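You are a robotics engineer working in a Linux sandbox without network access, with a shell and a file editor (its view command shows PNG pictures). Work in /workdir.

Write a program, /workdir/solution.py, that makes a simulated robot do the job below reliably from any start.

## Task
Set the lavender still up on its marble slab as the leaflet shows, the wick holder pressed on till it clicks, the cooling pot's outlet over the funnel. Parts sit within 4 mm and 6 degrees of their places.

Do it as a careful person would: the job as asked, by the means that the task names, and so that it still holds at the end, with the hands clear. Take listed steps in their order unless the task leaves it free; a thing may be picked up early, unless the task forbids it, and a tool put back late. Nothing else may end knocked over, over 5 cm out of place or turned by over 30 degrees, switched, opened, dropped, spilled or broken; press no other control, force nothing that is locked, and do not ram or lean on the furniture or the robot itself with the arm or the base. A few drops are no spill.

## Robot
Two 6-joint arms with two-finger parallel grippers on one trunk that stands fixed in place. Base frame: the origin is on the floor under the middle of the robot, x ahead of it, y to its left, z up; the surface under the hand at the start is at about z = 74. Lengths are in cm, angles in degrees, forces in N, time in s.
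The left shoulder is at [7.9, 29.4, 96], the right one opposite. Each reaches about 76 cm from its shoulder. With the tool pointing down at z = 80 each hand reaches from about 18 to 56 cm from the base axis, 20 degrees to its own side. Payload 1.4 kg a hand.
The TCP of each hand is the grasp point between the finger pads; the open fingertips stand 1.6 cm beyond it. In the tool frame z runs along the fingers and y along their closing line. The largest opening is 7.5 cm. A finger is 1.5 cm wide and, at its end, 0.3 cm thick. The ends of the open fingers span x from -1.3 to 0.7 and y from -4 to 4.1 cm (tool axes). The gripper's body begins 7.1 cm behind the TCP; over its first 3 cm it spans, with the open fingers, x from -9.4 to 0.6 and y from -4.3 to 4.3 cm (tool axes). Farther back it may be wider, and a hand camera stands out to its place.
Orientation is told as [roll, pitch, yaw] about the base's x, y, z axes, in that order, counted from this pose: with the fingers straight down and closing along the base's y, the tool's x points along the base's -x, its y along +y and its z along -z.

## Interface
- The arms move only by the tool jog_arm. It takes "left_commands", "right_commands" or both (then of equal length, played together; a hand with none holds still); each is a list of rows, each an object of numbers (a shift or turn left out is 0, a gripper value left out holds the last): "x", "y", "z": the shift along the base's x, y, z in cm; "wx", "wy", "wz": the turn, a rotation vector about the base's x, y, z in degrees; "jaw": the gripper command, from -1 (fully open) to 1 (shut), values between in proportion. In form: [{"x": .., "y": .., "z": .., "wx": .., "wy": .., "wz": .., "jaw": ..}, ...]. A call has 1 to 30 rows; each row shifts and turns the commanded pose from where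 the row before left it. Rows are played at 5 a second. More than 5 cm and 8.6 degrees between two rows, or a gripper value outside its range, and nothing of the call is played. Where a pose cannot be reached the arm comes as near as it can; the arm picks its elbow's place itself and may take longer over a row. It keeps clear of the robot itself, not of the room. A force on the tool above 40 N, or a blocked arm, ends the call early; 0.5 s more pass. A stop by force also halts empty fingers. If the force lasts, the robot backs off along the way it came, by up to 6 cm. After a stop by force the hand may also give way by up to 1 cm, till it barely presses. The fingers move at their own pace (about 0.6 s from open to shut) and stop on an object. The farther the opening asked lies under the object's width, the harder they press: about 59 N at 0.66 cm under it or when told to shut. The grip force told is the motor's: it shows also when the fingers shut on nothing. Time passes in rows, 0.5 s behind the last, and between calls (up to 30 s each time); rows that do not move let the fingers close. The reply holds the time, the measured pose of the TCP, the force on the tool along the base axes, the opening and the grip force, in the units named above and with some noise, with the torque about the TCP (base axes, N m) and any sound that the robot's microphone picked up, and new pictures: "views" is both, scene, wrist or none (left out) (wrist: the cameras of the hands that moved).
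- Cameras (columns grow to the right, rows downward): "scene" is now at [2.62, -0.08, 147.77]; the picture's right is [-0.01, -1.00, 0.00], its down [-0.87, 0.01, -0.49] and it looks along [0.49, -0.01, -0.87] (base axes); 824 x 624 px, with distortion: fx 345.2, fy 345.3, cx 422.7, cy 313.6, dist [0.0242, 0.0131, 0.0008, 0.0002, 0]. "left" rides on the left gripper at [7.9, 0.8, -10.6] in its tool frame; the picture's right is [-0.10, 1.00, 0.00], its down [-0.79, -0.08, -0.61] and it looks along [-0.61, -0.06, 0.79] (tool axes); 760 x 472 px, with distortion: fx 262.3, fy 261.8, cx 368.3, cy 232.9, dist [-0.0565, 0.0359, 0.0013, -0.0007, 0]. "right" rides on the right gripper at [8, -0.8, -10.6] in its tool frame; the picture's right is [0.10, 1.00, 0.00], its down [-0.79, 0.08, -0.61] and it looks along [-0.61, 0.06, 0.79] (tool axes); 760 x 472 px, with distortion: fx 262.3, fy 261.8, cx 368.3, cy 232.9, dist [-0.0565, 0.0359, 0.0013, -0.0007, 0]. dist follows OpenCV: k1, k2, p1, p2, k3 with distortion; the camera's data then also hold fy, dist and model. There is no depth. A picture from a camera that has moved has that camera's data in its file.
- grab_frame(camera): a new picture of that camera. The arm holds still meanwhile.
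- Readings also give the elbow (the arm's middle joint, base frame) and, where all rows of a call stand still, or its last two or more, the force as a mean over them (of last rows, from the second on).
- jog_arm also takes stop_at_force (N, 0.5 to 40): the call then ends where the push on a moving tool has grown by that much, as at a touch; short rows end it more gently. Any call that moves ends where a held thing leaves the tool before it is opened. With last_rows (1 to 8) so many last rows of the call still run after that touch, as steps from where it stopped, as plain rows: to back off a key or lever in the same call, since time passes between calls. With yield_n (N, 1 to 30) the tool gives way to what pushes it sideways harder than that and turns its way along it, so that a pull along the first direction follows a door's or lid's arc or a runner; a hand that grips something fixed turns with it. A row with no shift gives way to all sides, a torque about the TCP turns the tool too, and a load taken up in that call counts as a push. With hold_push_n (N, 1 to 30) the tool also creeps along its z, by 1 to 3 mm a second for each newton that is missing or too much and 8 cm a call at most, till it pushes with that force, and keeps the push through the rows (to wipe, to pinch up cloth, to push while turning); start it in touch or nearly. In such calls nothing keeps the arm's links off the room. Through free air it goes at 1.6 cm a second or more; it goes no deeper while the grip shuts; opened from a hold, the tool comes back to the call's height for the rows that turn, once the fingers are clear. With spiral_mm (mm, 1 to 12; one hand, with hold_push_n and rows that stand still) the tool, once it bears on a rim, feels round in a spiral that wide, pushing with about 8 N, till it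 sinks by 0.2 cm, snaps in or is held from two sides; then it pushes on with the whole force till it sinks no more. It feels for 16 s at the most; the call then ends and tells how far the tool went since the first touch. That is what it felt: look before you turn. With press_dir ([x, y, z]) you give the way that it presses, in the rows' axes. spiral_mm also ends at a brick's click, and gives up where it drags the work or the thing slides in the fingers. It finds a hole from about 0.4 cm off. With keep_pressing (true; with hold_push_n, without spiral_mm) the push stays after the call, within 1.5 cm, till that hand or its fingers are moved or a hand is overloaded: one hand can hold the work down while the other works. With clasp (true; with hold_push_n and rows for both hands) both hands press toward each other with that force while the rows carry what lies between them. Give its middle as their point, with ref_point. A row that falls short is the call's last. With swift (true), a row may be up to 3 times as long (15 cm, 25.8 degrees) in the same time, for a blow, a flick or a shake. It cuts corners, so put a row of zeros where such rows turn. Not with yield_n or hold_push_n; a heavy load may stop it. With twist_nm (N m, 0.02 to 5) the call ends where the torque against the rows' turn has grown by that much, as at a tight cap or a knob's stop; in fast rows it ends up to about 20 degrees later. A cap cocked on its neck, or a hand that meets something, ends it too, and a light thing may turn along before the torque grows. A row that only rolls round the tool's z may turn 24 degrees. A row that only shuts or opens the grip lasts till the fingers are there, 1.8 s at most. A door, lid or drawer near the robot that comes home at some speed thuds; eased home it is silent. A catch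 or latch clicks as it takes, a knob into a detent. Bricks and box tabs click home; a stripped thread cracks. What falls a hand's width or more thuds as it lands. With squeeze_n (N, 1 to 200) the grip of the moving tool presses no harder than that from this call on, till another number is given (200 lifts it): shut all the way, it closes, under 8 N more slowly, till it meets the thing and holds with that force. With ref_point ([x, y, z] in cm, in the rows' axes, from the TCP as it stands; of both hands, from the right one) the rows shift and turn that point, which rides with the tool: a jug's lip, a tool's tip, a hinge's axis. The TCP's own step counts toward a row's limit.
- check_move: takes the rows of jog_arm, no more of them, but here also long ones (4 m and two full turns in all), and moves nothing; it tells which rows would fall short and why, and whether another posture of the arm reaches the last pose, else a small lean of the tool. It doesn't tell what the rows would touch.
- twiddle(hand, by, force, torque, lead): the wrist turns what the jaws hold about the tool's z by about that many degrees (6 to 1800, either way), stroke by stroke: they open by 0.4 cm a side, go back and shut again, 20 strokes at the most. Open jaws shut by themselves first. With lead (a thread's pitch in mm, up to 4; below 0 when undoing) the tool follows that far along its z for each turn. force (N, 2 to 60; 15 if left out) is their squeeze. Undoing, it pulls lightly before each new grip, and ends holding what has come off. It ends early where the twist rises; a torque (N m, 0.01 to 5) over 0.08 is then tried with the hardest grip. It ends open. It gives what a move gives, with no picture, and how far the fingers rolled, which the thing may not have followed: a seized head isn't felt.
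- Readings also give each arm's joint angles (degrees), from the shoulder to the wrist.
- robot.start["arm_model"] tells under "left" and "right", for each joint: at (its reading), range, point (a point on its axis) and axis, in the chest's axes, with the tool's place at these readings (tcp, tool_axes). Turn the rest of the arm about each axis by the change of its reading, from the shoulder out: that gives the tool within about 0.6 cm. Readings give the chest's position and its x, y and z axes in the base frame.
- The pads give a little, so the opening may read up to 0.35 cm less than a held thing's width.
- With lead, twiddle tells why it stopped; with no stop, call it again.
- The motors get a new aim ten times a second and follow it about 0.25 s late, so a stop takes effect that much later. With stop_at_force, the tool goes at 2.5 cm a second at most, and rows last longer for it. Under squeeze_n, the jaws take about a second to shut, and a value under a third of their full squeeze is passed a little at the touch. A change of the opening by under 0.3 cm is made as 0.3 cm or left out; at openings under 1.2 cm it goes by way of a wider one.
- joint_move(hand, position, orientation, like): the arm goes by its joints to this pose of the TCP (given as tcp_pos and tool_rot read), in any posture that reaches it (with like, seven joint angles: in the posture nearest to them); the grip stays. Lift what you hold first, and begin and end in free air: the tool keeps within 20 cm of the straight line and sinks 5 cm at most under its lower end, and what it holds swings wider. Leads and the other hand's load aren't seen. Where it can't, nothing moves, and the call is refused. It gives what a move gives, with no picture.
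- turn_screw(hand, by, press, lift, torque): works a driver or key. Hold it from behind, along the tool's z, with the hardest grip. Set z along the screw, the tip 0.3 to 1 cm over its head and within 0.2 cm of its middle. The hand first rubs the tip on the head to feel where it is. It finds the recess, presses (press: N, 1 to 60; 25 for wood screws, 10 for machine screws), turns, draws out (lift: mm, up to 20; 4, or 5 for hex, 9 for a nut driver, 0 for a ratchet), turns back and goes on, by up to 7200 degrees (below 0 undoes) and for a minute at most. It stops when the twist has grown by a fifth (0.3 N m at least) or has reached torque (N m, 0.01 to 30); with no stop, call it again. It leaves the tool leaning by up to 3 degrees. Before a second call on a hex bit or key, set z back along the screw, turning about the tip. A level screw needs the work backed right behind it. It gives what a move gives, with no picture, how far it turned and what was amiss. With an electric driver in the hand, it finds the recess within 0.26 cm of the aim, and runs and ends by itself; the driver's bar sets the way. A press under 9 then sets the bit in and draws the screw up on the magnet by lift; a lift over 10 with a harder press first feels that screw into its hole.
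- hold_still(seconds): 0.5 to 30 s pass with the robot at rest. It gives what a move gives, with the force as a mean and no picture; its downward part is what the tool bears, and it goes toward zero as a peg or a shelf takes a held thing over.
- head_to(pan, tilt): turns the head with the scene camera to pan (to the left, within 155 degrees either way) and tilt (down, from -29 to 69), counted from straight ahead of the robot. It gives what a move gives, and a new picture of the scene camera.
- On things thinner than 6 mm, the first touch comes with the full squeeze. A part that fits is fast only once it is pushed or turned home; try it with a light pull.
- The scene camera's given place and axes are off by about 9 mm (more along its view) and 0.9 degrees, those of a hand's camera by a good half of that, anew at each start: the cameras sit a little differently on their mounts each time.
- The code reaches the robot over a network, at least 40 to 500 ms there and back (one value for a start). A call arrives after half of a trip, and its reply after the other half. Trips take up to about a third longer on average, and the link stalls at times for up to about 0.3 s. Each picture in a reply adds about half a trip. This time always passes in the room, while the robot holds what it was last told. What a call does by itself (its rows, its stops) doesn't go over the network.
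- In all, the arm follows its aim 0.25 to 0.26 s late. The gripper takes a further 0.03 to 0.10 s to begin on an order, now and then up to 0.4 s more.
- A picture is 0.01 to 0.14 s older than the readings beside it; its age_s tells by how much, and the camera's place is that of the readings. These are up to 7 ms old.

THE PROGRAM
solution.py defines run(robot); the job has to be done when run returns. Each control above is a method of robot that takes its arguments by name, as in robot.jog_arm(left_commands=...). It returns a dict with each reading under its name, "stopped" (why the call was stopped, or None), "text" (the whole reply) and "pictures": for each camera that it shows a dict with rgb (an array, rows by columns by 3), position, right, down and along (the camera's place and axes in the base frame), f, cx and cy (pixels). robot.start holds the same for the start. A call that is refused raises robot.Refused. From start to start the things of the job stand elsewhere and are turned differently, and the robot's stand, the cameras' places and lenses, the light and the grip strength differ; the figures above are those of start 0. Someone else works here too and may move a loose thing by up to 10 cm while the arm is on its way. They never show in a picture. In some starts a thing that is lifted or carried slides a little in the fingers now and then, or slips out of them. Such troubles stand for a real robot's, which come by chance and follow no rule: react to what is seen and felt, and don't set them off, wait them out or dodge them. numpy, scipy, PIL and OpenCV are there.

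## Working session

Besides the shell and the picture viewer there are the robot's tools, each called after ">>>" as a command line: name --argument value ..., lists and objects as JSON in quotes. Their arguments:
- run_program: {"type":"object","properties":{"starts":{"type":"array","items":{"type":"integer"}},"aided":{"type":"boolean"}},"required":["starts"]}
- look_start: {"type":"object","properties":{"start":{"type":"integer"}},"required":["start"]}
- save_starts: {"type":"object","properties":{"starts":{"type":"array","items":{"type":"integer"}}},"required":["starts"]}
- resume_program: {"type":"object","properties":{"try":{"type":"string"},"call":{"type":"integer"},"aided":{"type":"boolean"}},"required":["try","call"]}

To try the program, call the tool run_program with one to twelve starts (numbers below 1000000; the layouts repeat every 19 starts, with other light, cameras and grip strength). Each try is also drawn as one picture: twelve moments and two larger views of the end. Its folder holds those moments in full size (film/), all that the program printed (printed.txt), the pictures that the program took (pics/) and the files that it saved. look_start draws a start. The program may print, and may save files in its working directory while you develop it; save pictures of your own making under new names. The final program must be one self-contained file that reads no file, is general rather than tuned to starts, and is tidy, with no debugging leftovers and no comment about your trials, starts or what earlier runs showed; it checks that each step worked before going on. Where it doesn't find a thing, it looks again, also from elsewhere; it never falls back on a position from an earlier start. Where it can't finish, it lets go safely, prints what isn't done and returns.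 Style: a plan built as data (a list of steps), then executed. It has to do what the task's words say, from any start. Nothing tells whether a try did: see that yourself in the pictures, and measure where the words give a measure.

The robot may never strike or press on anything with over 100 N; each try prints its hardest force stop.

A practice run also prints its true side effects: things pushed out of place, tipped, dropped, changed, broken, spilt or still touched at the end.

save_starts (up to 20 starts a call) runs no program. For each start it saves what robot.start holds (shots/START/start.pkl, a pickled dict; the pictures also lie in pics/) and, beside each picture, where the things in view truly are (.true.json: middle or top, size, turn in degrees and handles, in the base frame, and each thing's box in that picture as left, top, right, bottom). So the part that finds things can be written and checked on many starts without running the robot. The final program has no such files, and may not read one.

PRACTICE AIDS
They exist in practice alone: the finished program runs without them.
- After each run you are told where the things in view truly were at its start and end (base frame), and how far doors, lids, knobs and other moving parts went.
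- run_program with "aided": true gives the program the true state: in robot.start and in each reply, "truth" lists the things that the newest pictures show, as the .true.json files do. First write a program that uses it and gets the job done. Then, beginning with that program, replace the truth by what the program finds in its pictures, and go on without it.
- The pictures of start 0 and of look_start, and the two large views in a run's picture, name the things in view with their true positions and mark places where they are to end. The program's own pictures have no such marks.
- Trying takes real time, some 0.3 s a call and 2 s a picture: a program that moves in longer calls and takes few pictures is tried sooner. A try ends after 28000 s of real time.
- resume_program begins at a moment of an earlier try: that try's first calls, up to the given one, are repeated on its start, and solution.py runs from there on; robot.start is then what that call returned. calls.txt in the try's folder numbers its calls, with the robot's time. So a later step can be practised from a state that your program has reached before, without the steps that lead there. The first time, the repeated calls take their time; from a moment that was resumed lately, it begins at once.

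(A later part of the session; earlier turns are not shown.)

```bash
cd /workdir/dev; ls; wc -l src/*; cat build.sh; cat src/10_geometry.py
```

```text
__pycache__
build.sh
bund.py
cal1.pkl
dp.pkl
eh.pkl
ey.pkl
ey2.pkl
feas.py
fing.py
heads.py
kb.py
kin0.py
kit0.txt
kit1.txt
kit2.txt
kit3.txt
kit4.txt
kit5.txt
kit6.txt
kit7.txt
kitfit.py
kp.py
lay.py
lens.py
lib0.py
lib1.py
mask_0_left.npy
mask_0_right.npy
mask_10_left.npy
mask_10_right.npy
mask_3_left.npy
mask_3_right.npy
mk5.py
mk9.py
ov.py
side.py
sideplan.pkl
sideplan.py
src
still.py
t.py
t2.py
t3.py
v1.py
v5.pkl
v9.pkl
vis0.py
  275 src/10_geometry.py
  114 src/20_arm.py
  128 src/30_kit.py
  212 src/40_sight.py
   53 src/45_find.py
   64 src/60_control.py
   75 src/70_plan.py
   18 src/72_grips.py
  939 total
#!/bin/bash
cd /workdir/dev; cat src/*.py > still.py
"""Sets the lavender still up on its marble slab, step by step as the leaflet shows.

The head camera finds the parts by colour and outline. The hand cameras then fit the edges of
the parts' shapes; a Kalman filter turns these fits into the poses of the parts and into the
errors of the arms and cameras. Every part is gripped, carried along a checked route, lined up
with its seat by sight, set down and looked at again before the next one is begun.

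Lengths are in cm. Poses are 4 x 4 matrices, joint angles are in degrees.
"""
from dataclasses import dataclass, field
from functools import cached_property
from itertools import product

import cv2
import numpy as np
from numpy.lib.stride_tricks import sliding_window_view
from scipy.ndimage import map_coordinates
from scipy.sparse.csgraph import dijkstra
from scipy.spatial.transform import Rotation

TABLE = 74.0
UP = np.array([0.0, 0.0, 1.0])


class Trouble(Exception):
    """An action did not work; the step may be tried again."""


# ------------------------------------------------------------------------------ rigid motions

def norm(v):
    return np.sqrt(np.sum(np.square(v), axis=-1))


def unit(v):
    return v / (norm(v)[..., None] + 1e-12)


def skew(v):
    return np.array([[0, -v[2], v[1]], [v[2], 0, -v[0]], [-v[1], v[0], 0]], float)


def rotation(vector):
    return cv2.Rodrigues(np.asarray(vector, float))[0]


def rotation_vector(matrix):
    return Rotation.from_matrix(matrix).as_rotvec()


def pose(at=(0, 0, 0), axes=np.eye(3)):
    at = np.asarray(at, float)
    result = np.zeros(np.broadcast_shapes(at.shape[:-1], axes.shape[:-2]) + (4, 4))
    result[..., :3, :3], result[..., :3, 3], result[..., 3, 3] = axes, at, 1
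    return result


def about(axis, degrees):
    """Rotation matrices about one axis, for one angle or many."""
    angle, k = np.radians(degrees)[..., None, None], skew(axis)
    return np.eye(3) + np.sin(angle) * k + (1 - np.cos(angle)) * (k @ k)


def standing(at, yaw=0.0):
    return pose(at, about(UP, yaw))


def raised(frames, height):
    result = frames + np.zeros(np.shape(height) + (4, 4))
    result[..., 2, 3] += height
    return result


def apply(frame, points):
    return points @ np.swapaxes(frame[..., :3, :3], -1, -2) + frame[..., None, :3, 3]


def local(frame, points):
    return (points - frame[:3, 3]) @ frame[:3, :3]


def nudged(frame, motion):
    """The frame shifted by motion[:3] and turned by motion[3:] about its own origin."""
    return pose(frame[:3, 3] + motion[:3], rotation(motion[3:]) @ frame[:3, :3])


def motion_between(start, end):
    return np.r_[end[:3, 3] - start[:3, 3], rotation_vector(end[:3, :3] @ start[:3, :3].T)]


def carried(lever):
    """Maps the small motion of a point of a rigid body to that of a point a lever further."""
    result = np.eye(6)
    result[:3, 3:] = -skew(lever)
    return result


def heading(vector):
    return np.degrees(np.arctan2(vector[..., 1], vector[..., 0]))


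def lean(frame):
    return np.degrees(np.arccos(np.clip(frame[..., 2, 2], -1, 1)))


def wrapped(angle, period=360.0):
    return (angle + period / 2) % period - period / 2


# ------------------------------------------------------------------------------------- shapes

AT_FOOT = 0.3
GRAZING = 0.7


class Lathe:
    """A body of revolution. Its profile runs anticlockwise through (r, z) or (r, z, weight).

    The weight tells how well the crease at that corner shows in pictures; unless it is given,
    only sharp corners show. Outlines always show, but shadows blur them at the foot.
    """
    CELL, BORDER = 0.1, 11.0

    def __init__(self, paint, profile, frame=np.eye(4), clarity=1.0):
        self.paint, self.frame, self.clarity = paint, frame, clarity
        self.rz = np.array([corner[:2] for corner in profile], float)
        self.run = np.diff(self.rz, axis=0)
        self.normal = unit(self.run[:, ::-1] * [1, -1])
        around = np.vstack([self.normal[-1], self.normal, self.normal[0]])
        sharp = np.sum(around[:-1] * around[1:], axis=1) < 0.5
        self.crease = np.array([c[2] if len(c) > 2 else s for c, s in zip(profile, sharp)], float)
        self.floor = self.rz[:, 1].min() - self.BORDER
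        self.field = None

    def edges(self, eye, gap):
        """Points, directions and weights of the creases and outlines that face the eye."""
        reach, azimuth = np.hypot(eye[0], eye[1]), np.arctan2(eye[1], eye[0])
        level = np.sum(self.normal * (self.rz[:-1] - [0, eye[2]]), axis=1)
        rows = [np.zeros((0, 7))]
        for i, (r, z) in enumerate(self.rz[:-1]):
            if r > 0 and self.crease[i] >= 0:
                count = max(12, int(2 * np.pi * r / gap))
                a = (np.arange(count) + 0.5) * 2 * np.pi / count
                before, after = (self.normal[j, 0] * reach * np.cos(a) > level[j] for j in (i - 1, i))
                weight = ((before ^ after) + (before & after) * self.crease[i]) * (1 if z else AT_FOOT)
                cos, sin = np.cos(a + azimuth), np.sin(a + azimuth)
                rows.append(np.c_[r * cos, r * sin, z + 0 * a, -sin, cos, 0 * a, weight])
            if abs(level[i]) < self.normal[i, 0] * reach:
                count = max(1, round(norm(self.run[i]) / gap))
                rs, zs = (self.rz[i] + (np.arange(count)[:, None] + 0.5) / count * self.run[i]).T
                dr, dz = unit(self.run[i])
                for a in azimuth + np.array([1, -1]) * np.arccos(level[i] / (self.normal[i, 0] * reach)):
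                    tail = np.tile([dr * np.cos(a), dr * np.sin(a), dz, GRAZING], (count, 1))
                    rows.append(np.c_[rs * np.cos(a), rs * np.sin(a), zs, tail])
        return np.vstack(rows)

    def hides(self, points, eye):
        ray, length = unit(eye - points), norm(eye - points)[:, None]
        rise = np.where(abs(self.run[:, 1]) < 1e-4, 1e-4, self.run[:, 1])
        slope = self.run[:, 0] / rise
        r0, r1 = self.rz[:-1, 0] + slope * (points[:, 2:] - self.rz[:-1, 1]), slope * ray[:, 2:]
        a = np.sum(ray[:, :2] ** 2, axis=1)[:, None] - r1 * r1 + 1e-12
        b = np.sum(points[:, :2] * ray[:, :2], axis=1)[:, None] - r0 * r1
        square = b * b - a * (np.sum(points[:, :2] ** 2, axis=1)[:, None] - r0 * r0)
        hit = np.zeros(len(points), bool)
        for sign in (1, -1):
            t = (sign * np.sqrt(np.maximum(square, 0)) - b) / a
            share = (points[:, 2:] + t * ray[:, 2:] - self.rz[:-1, 1]) / rise
            hit |= ((square > 1e-7) & (t > 0.06) & (t < length) & (share >= 0) & (share <= 1)).any(1)
        return hit

    def distance(self, points):
        if self.field is None:
            corners = (self.rz - [0, self.floor]) / self.CELL
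            inside = np.zeros(np.ceil(corners.max(0) + self.BORDER / self.CELL).astype(int)[::-1], np.uint8)
            cv2.fillPoly(inside, [np.round(corners * 16).astype(np.int32)], 1, shift=4)
            self.field = self.CELL * (cv2.distanceTransform(1 - inside, cv2.DIST_L2, 0)
                                      - cv2.distanceTransform(inside, cv2.DIST_L2, 0))
        cells = np.array([points[:, 2] - self.floor, norm(points[:, :2])]) / self.CELL
        return map_coordinates(self.field, cells, order=1, mode="nearest")

    def skin(self, gap):
        """Points spread over the surface."""
        rows = []
        for corner, run in zip(self.rz, self.run):
            count = int(norm(run) / gap) + 1
            for r, z in corner + (np.arange(count)[:, None] + 0.5) / count * run:
                a = np.linspace(0, 2 * np.pi, int(2 * np.pi * r / gap) + 3, endpoint=False) + 7 * z
                rows.append(np.c_[r * np.cos(a), r * np.sin(a), z + 0 * a])
        return np.vstack(rows)


def rod(paint, start, end, radius):
    run = np.subtract(end, start, dtype=float)
    axis = np.cross(UP, run)
    frame = pose(start, rotation(unit(axis + [1e-9, 0, 0]) * np.arctan2(norm(axis), run[2])))
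    return Lathe(paint, [(0, 0), (radius, 0, -1), (radius, norm(run), -1), (0, norm(run))], frame)


def tube(paint, bends, radius):
    return [rod(paint, (a[0], 0, a[1]), (b[0], 0, b[1]), radius) for a, b in zip(bends, bends[1:])]


def ring(paint, inner, outer, low, high, x=0.0, crease=1.0, clarity=1.0):
    corners = [(inner, low), (outer, low), (outer, high), (inner, high), (inner, low)]
    return Lathe(paint, [(r, z, crease) for r, z in corners], pose((x, 0, 0)), clarity)


class Block:
    """A box between two corners."""

    def __init__(self, paint, low, high, frame=np.eye(4), crease=1.0, clarity=1.0):
        self.paint, self.frame, self.crease, self.clarity = paint, frame, crease, clarity
        self.low, self.high = np.array(low, float), np.array(high, float)

    def edges(self, eye, gap):
        rows = []
        faces = ((self.low, eye < self.low), (self.high, eye > self.high))
        for axis, (first, first_shows), (second, second_shows) in product(range(3), faces, faces):
            start, direction = self.low.copy(), np.eye(3)[axis]
            start[axis - 1], start[axis - 2] = first[axis - 1], second[axis - 2]
            length = (self.high - self.low)[axis]
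            count = int(length / gap) + 1
            points = start + (np.arange(count)[:, None] + 0.5) / count * length * direction
            weight = (0, 1, self.crease)[int(first_shows[axis - 1]) + int(second_shows[axis - 2])]
            rows.append(np.c_[points, np.tile(np.r_[direction, weight * (1 if start[2] else AT_FOOT)], (count, 1))])
        return np.vstack(rows)

    def hides(self, points, eye):
        ray = eye - points + 1e-9
        a, b = (self.low + 0.02 - points) / ray, (self.high - 0.02 - points) / ray
        enter, leave = np.minimum(a, b).max(1), np.maximum(a, b).min(1)
        return (enter < leave) & (leave > 0) & (enter < 1)

    def distance(self, points):
        beyond = np.maximum(self.low - points, points - self.high)
        return norm(np.maximum(beyond, 0)) + np.minimum(beyond.max(1), 0)

    def skin(self, gap):
        ticks = [np.linspace(a, b, int((b - a) / gap) + 2) for a, b in zip(self.low, self.high)]
        points = np.array(list(product(*ticks)))
        return points[self.distance(points) > -1e-6]


class Part:
    """A rigid thing made of shapes, with the ways in which it may be gripped.

    Its origin lies under its upright axis. Turning it about that axis by `period` degrees
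    changes nothing; 0 stands for a round part. `paint` is the colour that it is found by.
    """

    def __init__(self, paint, shapes, grips=(), period=0):
        self.paint, self.shapes, self.grips, self.period = paint, shapes, grips, period
        self.skin = np.vstack([apply(shape.frame, shape.skin(1.5)) for shape in shapes])
        self.height = self.skin[:, 2].max()
        self.middle = (self.skin.min(0) + self.skin.max(0)) / 2
        self.radius = norm(self.skin - self.middle).max()

    def edges(self, eye, gap):
        rows = []
        for shape in self.shapes:
            found = shape.edges(local(shape.frame, eye), gap)
            rows.append(np.c_[apply(shape.frame, found[:, :3]), found[:, 3:6] @ shape.frame[:3, :3].T,
                              found[:, 6] * shape.clarity])
        rows = np.vstack(rows)
        rows = rows[rows[:, 6] > 0.01]
        return rows[~self.hides(rows[:, :3], eye)]

    def hides(self, points, eye):
        return np.any([s.hides(local(s.frame, points), local(s.frame, eye)) for s in self.shapes], axis=0)

    def distance(self, points):
        return np.min([s.distance(local(s.frame, points)) for s in self.shapes], axis=0)
```

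```bash
cd /workdir/dev; cat src/20_arm.py src/30_kit.py
```

```text
# ---------------------------------------------------------------------------------- arm model

SIDES = {"left": 1, "right": -1}
JOINT_LOW = np.array([-143, -83, 25, -84, 8, -113])
JOINT_HIGH = np.array([168, 113, 165, 84, 172, 113])
STRAIGHT_AHEAD = np.array([0, 0, 90, 0, 90, 0])
POINTING_DOWN = np.diag([-1.0, 1.0, -1.0])
WIDEST = 7.5
MOUNTS = {"left": pose((7.95, 0.78, -10.59), rotation((-0.4964, -0.5471, 1.6018))),
          "right": pose((7.97, -0.76, -10.58), rotation((-0.5333, -0.4837, 1.4157)))}
# One finger's outline as its camera sees it: x, y outward from the pad, z in the tool frame.
FINGER = np.array([(-4.8, 0.02, -4.2), (-1.6, 0, 0.47), (-0.52, 0, 1.58), (0.48, 0, 1.56),
                   (0.57, 0.21, 1.49), (0.6, 0.68, -1.24), (0.58, 1.89, -4.07)])


def aim(azimuth, pitch):
    """Tool axes with a level closing line, leaning by pitch from straight down toward azimuth."""
    return about(UP, azimuth) @ about((0, -1, 0), pitch) @ POINTING_DOWN


def finger_spheres():
    rows = []
    for z in (1.45, 0.95, 0.3, -0.5, -1.4, -2.4, -3.5, -4.7, -6.0):
        radius = np.interp(z, (-6.0, -4.1, -1.3, 1.5), (1.5, 1.05, 0.42, 0.15))
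        front, back = 0.7 - radius, np.interp(z, (-6.5, 0.4, 1.6), (-8.3, -1.5, -0.4)) + radius
        count = int((front - back) / max(0.6, 1.5 * radius)) + 2
        rows += [(x, radius, z, radius) for x in np.linspace(front, back, count)]
    return np.array(rows)


class Linkage:
    """The nominal kinematics of one arm, and spheres that fill its links."""

    def __init__(self, hand):
        self.side = side = SIDES[hand]
        self.base = np.array([6, 30 * side, 96.0])
        self.pivots = self.base + [(0, 0, 0), (2, 0, 0), (2, 0, 26.4), (26.5, 0, 32.4), (33.9, 0, 32.4), (33.9, 0, 32.4)]
        self.axes = np.array([(0, 0, -side), (0, 1, 0), (0, 1, 0), (0, 1, 0), (0, 0, side), (-side, 0, 0)], float)
        self.tip = pose(self.base + (50.53, 0, 28), np.array([[0, 0, 1], [0, 1, 0], [-1, 0, 0.0]]))
        self.limbs = [(1, [(2, 0, z, 5) for z in (8, 14, 20)] + [(2, 0, 26.4, 6.5)]),
                      (2, [(x, 0, 32.4, 4.2) for x in (4, 9, 14, 18, 22, 26.5)]),
                      (3, [(33.9, 0, 39.4, 4.7), (30, 0, 36, 3)]),
                      (4, [(33.9, 0, 32.4, 4.0)])]
        lens = MOUNTS[hand] @ (0, 0, -1.1, 1)
        stalk = [np.r_[p, 0.6] for p in np.linspace(lens[:3], (-2, 0, -13.5), 8)[1:]]
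        body = [(x, y, -8.4, 1.9) for x in (-1, -4.4, -7.8) for y in (-2.9, 0, 2.9)]
        self.hand = np.array(body + [(-4.4, 0, -11, 3.4), (-4.4, 0, -13.8, 3.4), np.r_[lens[:3], 1.8]] + stalk)
        self.finger = finger_spheres()
        self.limb_count = sum(len(rows) for _, rows in self.limbs)

    def frames(self, joints):
        """How each link has moved from the straight-ahead posture."""
        result, frame = [], np.eye(4)
        for pivot, axis, angle in zip(self.pivots, self.axes, np.moveaxis(joints - STRAIGHT_AHEAD, -1, 0)):
            turn = about(axis, angle)
            frame = frame @ pose(pivot - turn @ pivot, turn)
            result.append(frame)
        return result

    def tool(self, joints):
        return self.frames(joints)[-1] @ self.tip

    def jacobian(self, joints, point):
        """The motion of a point that rides with the tool, for each degree of each joint."""
        frames = np.array(self.frames(joints))
        axes = np.einsum("jab,jb->ja", frames[:, :3, :3], self.axes)
        pivots = apply(frames, self.pivots[:, None])[:, 0]
        return np.radians(np.c_[np.cross(axes, point - pivots), axes].T)

    def weight_moments(self, joints):
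        """The torque of the arm's own weight on each joint, in N m."""
        frames = self.frames(joints)
        links = ((1, (2, 0, 13), 14), (2, (14, 0, 30), 10), (3, (32, 0, 35), 4.5), (4, (34, 0, 32), 4), (5, (42, 0, 31.5), 7))
        return sum(-weight / 100 * np.degrees(self.jacobian(joints, apply(frames[k], self.base + at)[0])[2])
                   * (np.arange(6) <= k) for k, at, weight in links)

    def solve(self, tools):
        """The joint angles for tool poses; NaN where they are out of reach."""
        x, z = tools[..., :3, 0], tools[..., :3, 2]
        wrist = tools[..., :3, 3] - 16.63 * z - 4.4 * x - self.base
        azimuth = heading(wrist)
        axes = about(UP, -azimuth) @ tools[..., :3, :3]
        swing = np.degrees(np.arcsin(np.clip(axes[..., 1, 2], -1, 1)))
        dip = np.arctan2(-axes[..., 2, 2], axes[..., 0, 2])
        rest = about(UP, -swing) @ about((0, 1, 0), -np.degrees(dip)) @ axes
        roll = np.degrees(np.arctan2(rest[..., 1, 0], -rest[..., 2, 0]))
        out, up = norm(wrist[..., :2]) - 2 - 7.4 * np.cos(dip), wrist[..., 2] + 7.4 * np.sin(dip)
        upper, lower = 26.4, np.hypot(24.5, 6)
        cosine = (out ** 2 + up ** 2 - upper ** 2 - lower ** 2) / (2 * upper * lower)
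        bend = np.arccos(np.where(abs(cosine) <= 1, cosine, np.nan))
        shoulder = np.degrees(np.arctan2(out, up) - np.arctan2(lower * np.sin(bend), upper + lower * np.cos(bend)))
        elbow = np.degrees(bend + np.arctan2(6, 24.5))
        return np.stack([-self.side * azimuth, shoulder, elbow, np.degrees(dip) - shoulder - elbow + 90,
                         90 + self.side * swing, -self.side * roll], axis=-1)

    def spheres(self, joints, opening, load=np.zeros((0, 3))):
        """Centres and radii: first the fingers, then a load given in the tool frame, hand, arm."""
        frames = self.frames(joints)
        finger = self.finger + [0, opening / 2, 0, 0]
        riding = np.vstack([finger, finger * [1, -1, 1, 1], np.c_[load, np.zeros(len(load))], self.hand])
        groups = [(frames[-1] @ self.tip, riding)]
        groups += [(frames[link], np.array(rows) + np.r_[self.base, 0]) for link, rows in self.limbs]
        return (np.concatenate([apply(frame, rows[:, :3]) for frame, rows in groups], axis=-2),
                np.concatenate([rows[:, 3] for _, rows in groups]))


def joint_room(joints):
    """Degrees left to the nearest joint limit; negative where a pose is out of reach."""
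    return np.nan_to_num(np.minimum(joints - JOINT_LOW, JOINT_HIGH - joints).min(-1), nan=-1)


LINKAGES = {hand: Linkage(hand) for hand in SIDES}



# ------------------------------------------------------------------------------------ the kit

@dataclass(frozen=True)
class Grip:
    """A grip across an upright band: its width, and how far down the fingertips reach.

    A pinch on a wall lies `beside` the part's axis by the wall's radius.
    """
    width: float
    tips: float
    beside: float = 0.0
    squeeze: float = 25.0
    steepest: float = 75.0

    @property
    def opening(self):
        return min(self.width + 2.0, WIDEST)

    def tools(self, azimuths, pitches):
        """Tool poses in the part's frame."""
        axes, tilt = aim(azimuths, pitches), np.radians(pitches)
        height = self.tips + 0.68 * np.cos(tilt) + np.maximum(0.68 * np.sin(tilt), -0.32 * np.sin(tilt))
        return pose(height[..., None] * UP + axes @ (0.2, self.beside, -0.9), axes)


def wall_grips(width, tips, radius):
    return [Grip(width, tips, side * radius, squeeze=60, steepest=50) for side in (1, -1)]


KIT = {
    "slab": Part("white", [
        Block("white", (-15.48, -6.78, 0), (15.48, 6.78, 1.34), crease=0.6),
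                  ring("brass", 2.42, 3.58, 1.34, 2, x=-9.3, crease=0.6),
                  ring("brass", 2.97, 3.21, 1.34, 2, x=4.2, crease=0.6),
                  ring("brass", 2.28, 2.51, 1.34, 2, x=11.43, crease=0.6)], period=360),
    "burner": Part("brass", [
        Lathe("brass", [(0, 0), (2.05, 0), (2.2, 0.15), (2.2, 2.07, 1), (1.78, 2.4), (0.6, 2.4, 0.5),
                                    (0.6, 3.08), (0.48, 3.2, 0.4), (0, 3.2)])], [Grip(4.4, 1.05)]),
    "wick holder": Part("grey", [
        Lathe("steel", [(0, 0), (1.05, 0), (1.05, 1.3), (0, 1.3)]), ring("grey", 0, 1.05, 1.28, 1.3, clarity=0),
                         Lathe("white", [(0, 1.3), (0.34, 1.3, 0.3), (0.34, 1.9), (0, 1.9)])],
                        [Grip(2.1, 0.3, squeeze=60)]),
    "trivet": Part("black", [
        ring("black", 3.85, 4.25, low, low + 0.97, crease=0.15) for low in (0, 4.83)]
                   + [Block("black", (3.88, -0.68, 0.97), (4.17, 0.68, 4.83), standing((0, 0, 0), yaw), crease=0)
                      for yaw in (45, 135, 225, 315)], wall_grips(0.42, 4.4, 4.03), period=90),
    "boiler": Part("copper", [
        Lathe("copper", [(0, 0), (3.65, 0), (3.65, 0.72, 0), (4.45, 0.72, 0), (4.98, 2.1), (4.98, 3.1),
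                                     (4.19, 4.63), (2.93, 5.58, 1), (2.93, 7.4), (2.67, 7.4, 1), (2.56, 7.1),
                                     (2.56, 0.7, 0), (0, 0.7)])], [Grip(5.86, 5.95, squeeze=35)]),
    "column": Part("copper", [
        Lathe("copper", [(1.87, 0, 0), (2.38, 0), (2.38, 1.16, 0), (2.9, 1.16), (2.9, 5.7), (2.65, 5.7, 1),
                                     (2.56, 5.4), (2.56, 1.4, 0), (1.87, 1.4, 0), (1.87, 0, 0)])], [Grip(5.8, 3.7)]),
    "sieve": Part("purple", [
        Lathe("steel", [(0, 0), (2.4, 0), (2.4, 2.8), (0.3, 2.8, 0), (0.3, 4.6, 0), (0.65, 4.6), (0.65, 6),
                                   (0, 6)]), ring("purple", 0.4, 2.1, 2.8, 2.9, clarity=0)], [Grip(1.3, 4.7)]),
    "dome": Part("copper", [
        Lathe("copper", [(0, 0), (2.39, 0), (2.39, 0.92, 0), (2.87, 0.92, 0), (3.44, 1.9), (3.44, 2.76),
                                   (2.54, 3.93), (1.16, 4.99, 1), (1.16, 6.6), (0.89, 6.6, 0.3), (0.71, 6.4, 1),
                                   (0.71, 5, 0), (0, 5)])], [Grip(2.32, 5.25)]),
    "flask": Part("blue", [
        Lathe("blue", [(0, 0), (2.1, 0), (2.1, 2.39, 0.7), (0.94, 3.52, 0.3), (0.94, 5), (0.72, 5, 0.5),
                                  (0.6, 4.85), (0.6, 3, 0), (0, 3)])], [Grip(1.88, 3.75)]),
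    "funnel": Part("white", [
        Lathe("white", [(0, 0), (0.42, 0), (0.55, 0.22), (0.55, 0.92), (1.8, 2.1, 1), (1.8, 2.9),
                                    (1.47, 2.9), (1.47, 2.11, 0.5), (0.15, 1.1), (0, 1.1)])], [Grip(3.6, 1.7)]),
    "pedestal": Part("walnut", [
        Lathe("walnut", [(0, 0), (2.8, 0), (2.8, 0.92, 0.7), (1.59, 2.16, 0.3), (1.59, 4.4), (2.8, 5.6, 1),
                                       (2.8, 7), (2.24, 7, 0.3), (2.08, 6.8, 0.7), (2.08, 6.41, 0.5), (0, 6.41)])],
                     [Grip(5.6, 5.4)]),
    "pot": Part("copper", [
        Lathe("copper", [(0, 0), (1.9, 0), (1.9, 0.58, 0), (3.41, 0.58), (3.41, 7.2), (3.52, 7.5), (3.2, 7.5, 1),
                                  (3.13, 7.2), (3.13, 1, 0), (0, 1)])]
                + tube("brass", [(3.3, 1.92), (6.9, 1.72), (7.2, 1.45), (7.21, 1)], 0.3),
                wall_grips(0.35, 5.7, 3.25), period=360),
    "coil": Part("copper", [
        Lathe("brass", [(0, 0), (3, 0), (3, 0.31, 0.5), (0, 0.31)]),
                  ring("copper", 1.6, 2.45, 0.31, 6.2, clarity=0), rod("brass", (0, 0, 6.2), (0, 0, 8.42), 0.48),
                  Lathe("brass", [(0, 8.42), (1.14, 8.42), (1.14, 10.5), (0.88, 10.5, 0.3), (0.71, 10.29, 1),
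                                  (0.71, 9, 0), (0, 9)])], [Grip(2.28, 8.6)]),
    "pipe": Part("copper", [
        Lathe("brass", [(0, 4.7), (0.57, 4.7), (0.57, 5.88, 0), (1.05, 5.88, 0.3), (1.05, 6.26), (0.78, 6.26, 0),
                                  (0.78, 9.5), (0.48, 9.5, 0.5), (0.48, 8.2, 0), (0, 8.2)]),
                  Lathe("brass", [(0, 0), (0.57, 0), (0.57, 1.18, 0), (1.05, 1.18, 0.3), (1.05, 1.7), (0, 1.7)],
                        pose((13.5, 0, 0)))]
                 + tube("copper", [(0.3, 7.16), (4.52, 7.9), (10.36, 6.19), (13.11, 4.69), (13.56, 3.78), (13.5, 1.7)], 0.53),
                 [Grip(1.56, 7.0, squeeze=60), Grip(1.56, 8.15, squeeze=60)], period=360),
    "thermometer": Part("white", [
        Lathe("steel", [(0, 0), (0.36, 0), (0.36, 1.2, 0), (1.5, 1.2), (1.5, 2.3), (0, 2.3)]),
                         Lathe("white", [(0, 2.29), (1.35, 2.29, -1), (1.35, 2.31), (0, 2.31)], clarity=0.5)],
                        [Grip(3.0, 1.0)]),
    "holder": Part("wood", [
        Block("wood", (-2.25, -7.02, 0), (15.78, 2.0, 1.76), crease=0.5),
                    Lathe("wood", [(0, 1.76), (1.27, 1.76, 0), (1.27, 6.48), (0, 6.48)])], period=360),
    "leaflet": Part("white", [
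        Block("white", (-21, 0, 0), (21, 0.3, 29.7), pose(axes=about((1, 0, 0), -27.0))),
                     Block("white", (-15, 10, 0), (15, 19.3, 15), clarity=0)], period=360),
}


@dataclass(frozen=True)
class Step:
    """Puts a part on its seat, a pose in the frame of what it stands on, `depth` deep in it."""
    part: str
    onto: str
    seat: tuple
    depth: float
    clicks: bool = False


PLAN = [
    Step("burner", "slab", (-9.3, 0, 1.4), 0.6),
    Step("wick holder", "burner", (0, 0, 2.4), 0.8, clicks=True),
    Step("trivet", "slab", (-9.3, 0, 1.4), 0.6),
    Step("boiler", "trivet", (0, 0, 5.08), 0.72),
    Step("column", "boiler", (0, 0, 6.24), 1.16),
    Step("sieve", "column", (0, 0, 1.4), 4.3),
    Step("dome", "column", (0, 0, 4.78), 0.92),
    Step("flask", "slab", (11.43, 0, 1.4), 0.6),
    Step("funnel", "flask", (0, 0, 3.95), 1.05),
    Step("pedestal", "slab", (4.2, 0, 1.4), 0.6),
    Step("pot", "pedestal", (0, 0, 6.42), 0.58),
    Step("coil", "pot", (0, 0, 1.1), 6.4),
    Step("pipe", "dome", (0, 0, 0.72), 1.2),
    Step("thermometer", "pipe", (0, 0, 8.3), 1.2),
]
```

```bash
cd /workdir/dev; cat src/40_sight.py src/45_find.py
```

```text
# ----------------------------------------------------------------------------------- pictures

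DIRECTIONS = 8
CLEAR_EDGE = 0.035
MARGINS = ((0, 0), (60, 60), (60, 60))
PAINTS = ["table", "white", "grey", "black", "blue", "purple", "wood", "copper", "brass", "walnut"]


class View:
    """One picture, with its lens and the pose of its camera (x right, y down, z along)."""

    def __init__(self, picture):
        self.rgb, self.dist = picture["rgb"], np.array(picture["dist"], float)
        self.focal = np.array([picture["f"], picture["fy"]])
        self.centre = np.array([picture["cx"], picture["cy"]])
        axes = np.array([picture["right"], picture["down"], picture["along"]]).T
        self.eye = pose(picture["position"], Rotation.from_matrix(axes).as_matrix())
        self.tones = cv2.GaussianBlur(np.sqrt(self.rgb.astype(np.float32) / 255 + 0.02), (0, 0), 0.7)
        self.free = np.pad(np.ones(np.subtract(self.rgb.shape[:2], 6), np.uint8), 3)

    def pixels(self, points):
        seen = local(self.eye, points)
        x, y = np.moveaxis(seen[..., :2] / np.maximum(seen[..., 2:], 0.5), -1, 0)
        k1, k2, p1, p2, _ = self.dist
        r = np.minimum(x * x + y * y, 6)
        gain = 1 + k1 * r + k2 * r * r + 2 * p1 * y + 2 * p2 * x
        return np.stack([x * gain + p2 * r, y * gain + p1 * r], -1) * self.focal + self.centre

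    def rays(self, pixels):
        plane = (np.reshape(pixels, (-1, 1, 2)) - self.centre) / self.focal
        plane = cv2.undistortPointsIter(plane, np.eye(3), self.dist, None, None, (3, 30, 1e-8))[:, 0]
        return unit(np.c_[plane, np.ones(len(plane))]) @ self.eye[:3, :3].T

    def meeting(self, pixels, height):
        """Where the rays through pixels meet a level plane."""
        rays = self.rays(pixels)
        return self.eye[:3, 3] + rays * ((height - self.eye[2, 3]) / np.minimum(rays[:, 2], -1e-3))[:, None]

    def sample(self, image, pixels):
        if not len(pixels):
            return np.zeros(pixels.shape[:-1] + image.shape[2:])
        values = cv2.remap(image, pixels.reshape(len(pixels), -1, 2).astype(np.float32), None, cv2.INTER_LINEAR)
        return values.reshape(pixels.shape[:-1] + image.shape[2:])

    def shows(self, points):
        inside = self.sample(self.free, self.pixels(points)) > 0
        return inside & (local(self.eye, points)[:, 2] > 3)

    def mask_fingers(self, tool, opening):
        outline = np.vstack([FINGER, (0.6, 3.4, -6.3), (0.6, 3.4, -8), (-4.8, 0, -8)]) + [0, opening / 2, 0]
        covered = np.zeros_like(self.free)
        for side in (1, -1):
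            cv2.fillPoly(covered, [np.round(self.pixels(apply(tool, outline * [1, side, 1]))).astype(np.int32)], 1)
        covered[335:] = 1
        self.free[cv2.dilate(covered, np.ones((9, 9), np.uint8)) > 0] = 0

    def mask_spheres(self, centres, radii):
        depths = np.maximum(local(self.eye, centres)[:, 2], 5)
        for pixel, radius in zip(self.pixels(centres), (radii + 1.5) * self.focal[0] / depths):
            cv2.circle(self.free, tuple(int(p) for p in pixel), int(radius), 0, -1)

    def mask_part(self, part, frame):
        hull = cv2.convexHull(np.round(self.pixels(apply(frame, part.skin))).astype(np.int32))
        cv2.fillConvexPoly(self.free, hull, 0)

    def peaks(self, pixels, normals, reach):
        """Offsets and strengths of the edges that cross the lines along the normals."""
        steps = np.arange(-2 * reach - 3, 2 * reach + 4) / 2
        lines = pixels[:, None] + steps[:, None] * normals[:, None]
        beside = 1.2 * normals[:, None, ::-1] * [1, -1]
        tones = sum(self.sample(self.tones, lines + k * beside) for k in (-1, 0, 1)) / 3
        slope = norm(tones[:, 2:] - tones[:, :-2])
        left, middle, right = slope[:, :-2], slope[:, 1:-1], slope[:, 2:]
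        peak = (middle > left) & (middle >= right) & (self.sample(self.free, lines[:, 2:-2]) > 0)
        return steps[2:-2] + peak * (left - right) / np.minimum(left - 2 * middle + right, -1e-9) / 4, middle * peak

    @cached_property
    def ridges(self):
        """For each of several directions, where edges run across it, less the clutter about."""
        dx, dy = (cv2.Sobel(self.tones, -1, *order, scale=0.25) for order in ((1, 0), (0, 1)))
        xx, xy, yy = (cv2.transform(a * b, np.ones((1, 3))) for a, b in ((dx, dx), (dx, dy), (dy, dy)))
        layers = []
        for angle in np.arange(DIRECTIONS) * np.pi / DIRECTIONS:
            cos, sin = float(np.cos(angle)), float(np.sin(angle))
            across = np.maximum(cos * cos * xx + 2 * cos * sin * xy + sin * sin * yy, 0)
            ridge = np.minimum(np.sqrt(across) * (across / (xx + yy + 1e-6)) ** 2 / 0.07, 1) * self.free
            layers.append(cv2.GaussianBlur(ridge, (0, 0), 0.9) - 0.7 * cv2.blur(ridge, (13, 13)))
        return np.pad(layers, MARGINS)

    @cached_property
    def paints(self):
        """For each paint, how much each pixel looks like it, judged against the table top."""
        logs = np.log(cv2.GaussianBlur(self.rgb.astype(np.float32), (0, 0), 0.7) + 8)
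        spots = np.array(list(product(range(28, 75, 2), range(-46, 47, 2), [TABLE])))
        spots = spots[self.shows(spots)]
        samples = self.sample(logs, self.pixels(spots)) if len(spots) else logs[::20, ::20].reshape(-1, 3)
        warmth = samples[:, 0] - samples[:, 2]
        red, green, blue = cv2.split(logs - np.median(samples[warmth <= np.percentile(warmth, 70)], axis=0))
        warm, leaf, light = red - blue, green - (red + blue) / 2, (red + green + blue) / 3
        metal, yellow = ramp(warm, 0.5, 1.1), leaf / np.maximum(warm, 0.5)
        pale = ramp(warm, 0.06, 0.22) * ramp(warm, 0.7, 0.5)
        looks = {"table": ramp(abs(warm), 0.25, 0.12) * ramp(abs(leaf), 0.12, 0.06) * ramp(light, -0.9, -0.6),
                 "white": pale * ramp(light, -0.25, 0.15),
                 "grey": pale * ramp(light, -0.7, -0.4) * ramp(light, 0.55, 0.3),
                 "black": ramp(light, -0.6, -1.0) * ramp(abs(warm), 0.7, 0.45),
                 "blue": ramp(warm, -0.3, -0.65),
                 "purple": ramp(leaf, -0.12, -0.3) * ramp(warm, 0.6, 0.3),
                 "wood": ramp(warm, 0.42, 0.6) * ramp(warm, 1.3, 1.0) * ramp(light, -0.6, -0.2),
                 "copper": metal * ramp(yellow, 0.28, 0.17),
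                 "brass": metal * ramp(yellow, 0.1, 0.2),
                 "walnut": metal * ramp(abs(yellow - 0.13), 0.16, 0.07) * ramp(light, -0.2, -0.5)}
        return np.pad([looks[paint] * self.free for paint in PAINTS], MARGINS)


def ramp(values, zero, one):
    return np.clip((values - zero) / (one - zero), 0, 1)


def slide(stack, layers, pixels, weights, reach):
    """The weighted sum of a stack's layers at pixels, for every shift of them up to reach."""
    columns, rows = np.round(pixels).astype(int).T + MARGINS[1][0] - reach
    windows = sliding_window_view(stack, (2 * reach + 1,) * 2, axis=(1, 2))[layers, rows, columns]
    return np.tensordot(weights.astype(np.float32), windows, 1)


def summits(score, count):
    """The shifts at the highest local peaks of a score, with their heights."""
    rows, columns = np.nonzero(score == cv2.dilate(score, np.ones((3, 3), np.uint8)))
    best = np.argsort(-score[rows, columns])[:count]
    return np.c_[columns, rows][best] - len(score) // 2, score[rows, columns][best]


def paint_score(view, part, frame, reach, others=()):
    """How well the colours inside and around a part's outline suit it, for every shift."""
    eye, corners = view.eye[:3, 3], view.pixels(apply(frame, part.skin))
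    low, size = corners.min(0), np.ptp(corners, axis=0)
    step = np.sqrt(size.prod()) / 20 + 0.1
    grid = np.stack(np.meshgrid(*[np.arange(a - 4 * step, a + b + 4 * step, step) for a, b in zip(low, size)]), -1)
    pixels = grid.reshape(-1, 2)
    rays, distance = view.rays(pixels), norm(apply(frame, part.middle)[0] - eye)
    usable = view.sample(view.free, pixels) > 0
    for other, place in others:
        usable &= ~other.hides(local(place, eye + rays * distance), local(place, eye))
    paints = np.full(len(pixels), "", object)
    for shape in part.shapes:
        place = frame @ shape.frame
        paints[shape.hides(local(place, eye + rays * (distance + part.radius)), local(place, eye))] = shape.paint
    covered = (paints != "").astype(np.uint8).reshape(grid.shape[:2])
    around = usable & (cv2.dilate(covered, np.ones((7, 7), np.uint8)) > cv2.dilate(covered, None)).ravel()
    paints[around] = part.paint
    inside = usable & np.isin(paints, PAINTS) & ~around
    weights = (inside / max(inside.sum(), 1) - around / max(around.sum(), 1))[inside | around]
    layers = np.array([PAINTS.index(paint) for paint in paints[inside | around]], int)
    return slide(view.paints, layers, pixels[inside | around], weights, reach)


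class Outline:
    """The edges of a part that a view ought to show."""

    def __init__(self, view, part, frame, others=()):
        self.eye = local(frame, view.eye[:3, 3])
        self.gap = np.clip(4 * norm(self.eye - part.middle) / view.focal[0], part.radius / 25, 0.8)
        rows = part.edges(self.eye, self.gap)
        points = apply(frame, rows[:, :3])
        keep = view.shows(points)
        for other, place in others:
            sight = unit(view.eye[:3, 3] - points)
            near = keep & (norm(np.cross(apply(place, other.middle) - points, sight)) < other.radius)
            if near.any():
                keep[near] = ~other.hides(local(place, points[near]), local(place, view.eye[:3, 3]))
        self.view, self.rows, self.weights = view, rows[keep], rows[keep, 6]
        self.share = self.weights.sum() / (rows[:, 6].sum() + 1e-9)

    def drawn(self, frame):
        """Pixels, their normals, and how far the body's motions move them along these."""
        points = apply(frame, self.rows[:, :3])
        pixels = self.view.pixels(points)
        slopes = (self.view.pixels(points[:, None] + 1e-3 * np.eye(3)) - pixels[:, None]) * 1e3
        along = unit(np.einsum("na,nab->nb", self.rows[:, 3:6] @ frame[:3, :3].T, slopes))
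        normals = along[:, ::-1] * [1, -1]
        pull = np.einsum("nab,nb->na", slopes, normals)
        return pixels, normals, np.c_[pull, np.cross(points - frame[:3, 3], pull)]

    def overlap(self, frame, reach):
        """How well the outline lies on the picture's edges, for every shift up to reach."""
        pixels, normals, _ = self.drawn(frame)
        layers = np.round(heading(normals) / 180 * DIRECTIONS).astype(int) % DIRECTIONS
        return slide(self.view.ridges, layers, pixels, self.weights / self.weights.sum(), reach)


def nearest_edges(offsets, strengths, expected, width):
    merit = np.minimum(strengths, 2 * CLEAR_EDGE) * np.exp(-0.5 * ((offsets - expected[:, None]) / width) ** 2)
    best = np.arange(len(merit)), merit.argmax(1)
    return offsets[best], np.minimum(strengths[best] / CLEAR_EDGE, 1) ** 2


def settle(outline, frame, expected, stiffness, widths):
    """Pulls an outline onto the edges near it, against springs toward the expected pose."""
    for width in widths:
        pixels, normals, jacobian = outline.drawn(frame)
        offsets, strengths = outline.view.peaks(pixels, normals, int(2 * width + 2))
        step, strain = np.zeros(6), motion_between(expected, frame)
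        for _ in range(4):
            found, clear = nearest_edges(offsets, strengths, jacobian @ step, width)
            trust = outline.weights * clear / (1 + ((found - jacobian @ step) / (0.6 * width)) ** 2) ** 2
            information = (jacobian.T * trust) @ jacobian / width ** 2
            pull = (jacobian.T * trust) @ found / width ** 2
            step = np.linalg.solve(information + stiffness, pull - stiffness @ strain)
        frame = nudged(frame, step)
    return frame, information, trust.sum() / outline.weights.sum()


# ------------------------------------------------------------------- finding parts on the table

ON_TABLE = np.diag(1 / np.array([1.5, 1.5, 0.01, 1e-3, 1e-3, 0.15]) ** 2)


def table_spots(view):
    """A grid of points on as much of the table top as the view shows."""
    top = view.paints[0, 60:-60, 60:-60] > 0.5
    top = cv2.morphologyEx(top.astype(np.uint8), cv2.MORPH_OPEN, np.ones((7, 7), np.uint8))
    spots = np.array(list(product(np.arange(20, 92, 0.7), np.arange(-64, 64, 0.7), [TABLE])))
    pieces = cv2.connectedComponents(cv2.dilate(top, np.ones((11, 11), np.uint8)))[1] * top
    middle = view.sample(pieces.astype(np.float32), np.round(view.pixels(spots[abs(spots[:, 1]) < 35])))
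    piece = np.bincount(middle[middle > 0].astype(int), minlength=2).argmax()
    cv2.fillConvexPoly(top, cv2.convexHull(cv2.findNonZero((pieces == piece).astype(np.uint8))), 2)
    return spots[view.sample(top, view.pixels(spots)) == 2]


def likeness(view, part, frame, reach):
    """The best score of a part near a pose on the table, and the pose that has it."""
    outline = Outline(view, part, frame)
    if outline.share < 0.35:
        return 0.0, frame
    score = outline.overlap(frame, reach) * min(1, outline.share + 0.3) + paint_score(view, part, frame, reach)
    (shift,), (height,) = summits(score, 1)
    middle = apply(frame, part.middle)
    return height, pose(view.meeting(view.pixels(middle) + shift, middle[0, 2])[0] - middle[0]) @ frame


def candidates(view, spots, part, yaws):
    """Likely poses of an upright part on the table, with their scores, the best first."""
    spacing = np.clip(0.55 * part.radius, 2, 10)
    scale = view.focal[0] / norm(view.eye[:3, 3] - (50, 0, TABLE))
    paint = cv2.GaussianBlur(view.paints[PAINTS.index(part.paint), 60:-60, 60:-60], (0, 0), 0.25 * part.radius * scale + 0.5)
    amounts = view.sample(paint, view.pixels(spots + part.middle[2] * UP))
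    seeds = []
    while amounts.max() > 0.2 and len(seeds) < 30:
        seeds.append(spots[amounts.argmax()])
        amounts[norm(spots - seeds[-1]) < 1.5 * spacing] = 0
    offset, reach = pose(-part.middle * (1, 1, 0)), int(0.9 * spacing * scale)
    found = [max((likeness(view, part, standing(seed, yaw) @ offset, reach) for yaw in yaws), key=first) for seed in seeds]
    refined = []
    for score, frame in sorted(found, key=first, reverse=True)[:8]:
        for _ in range(2):
            turns = (-8, -4, 0, 4, 8) if part.period else (0,)
            score, frame = max((likeness(view, part, frame @ standing((0, 0, 0), t), reach // 2 + 1) for t in turns), key=first)
        refined.append((score, frame))
    return sorted(refined, key=first, reverse=True)


def first(pair):
    return pair[0]
```

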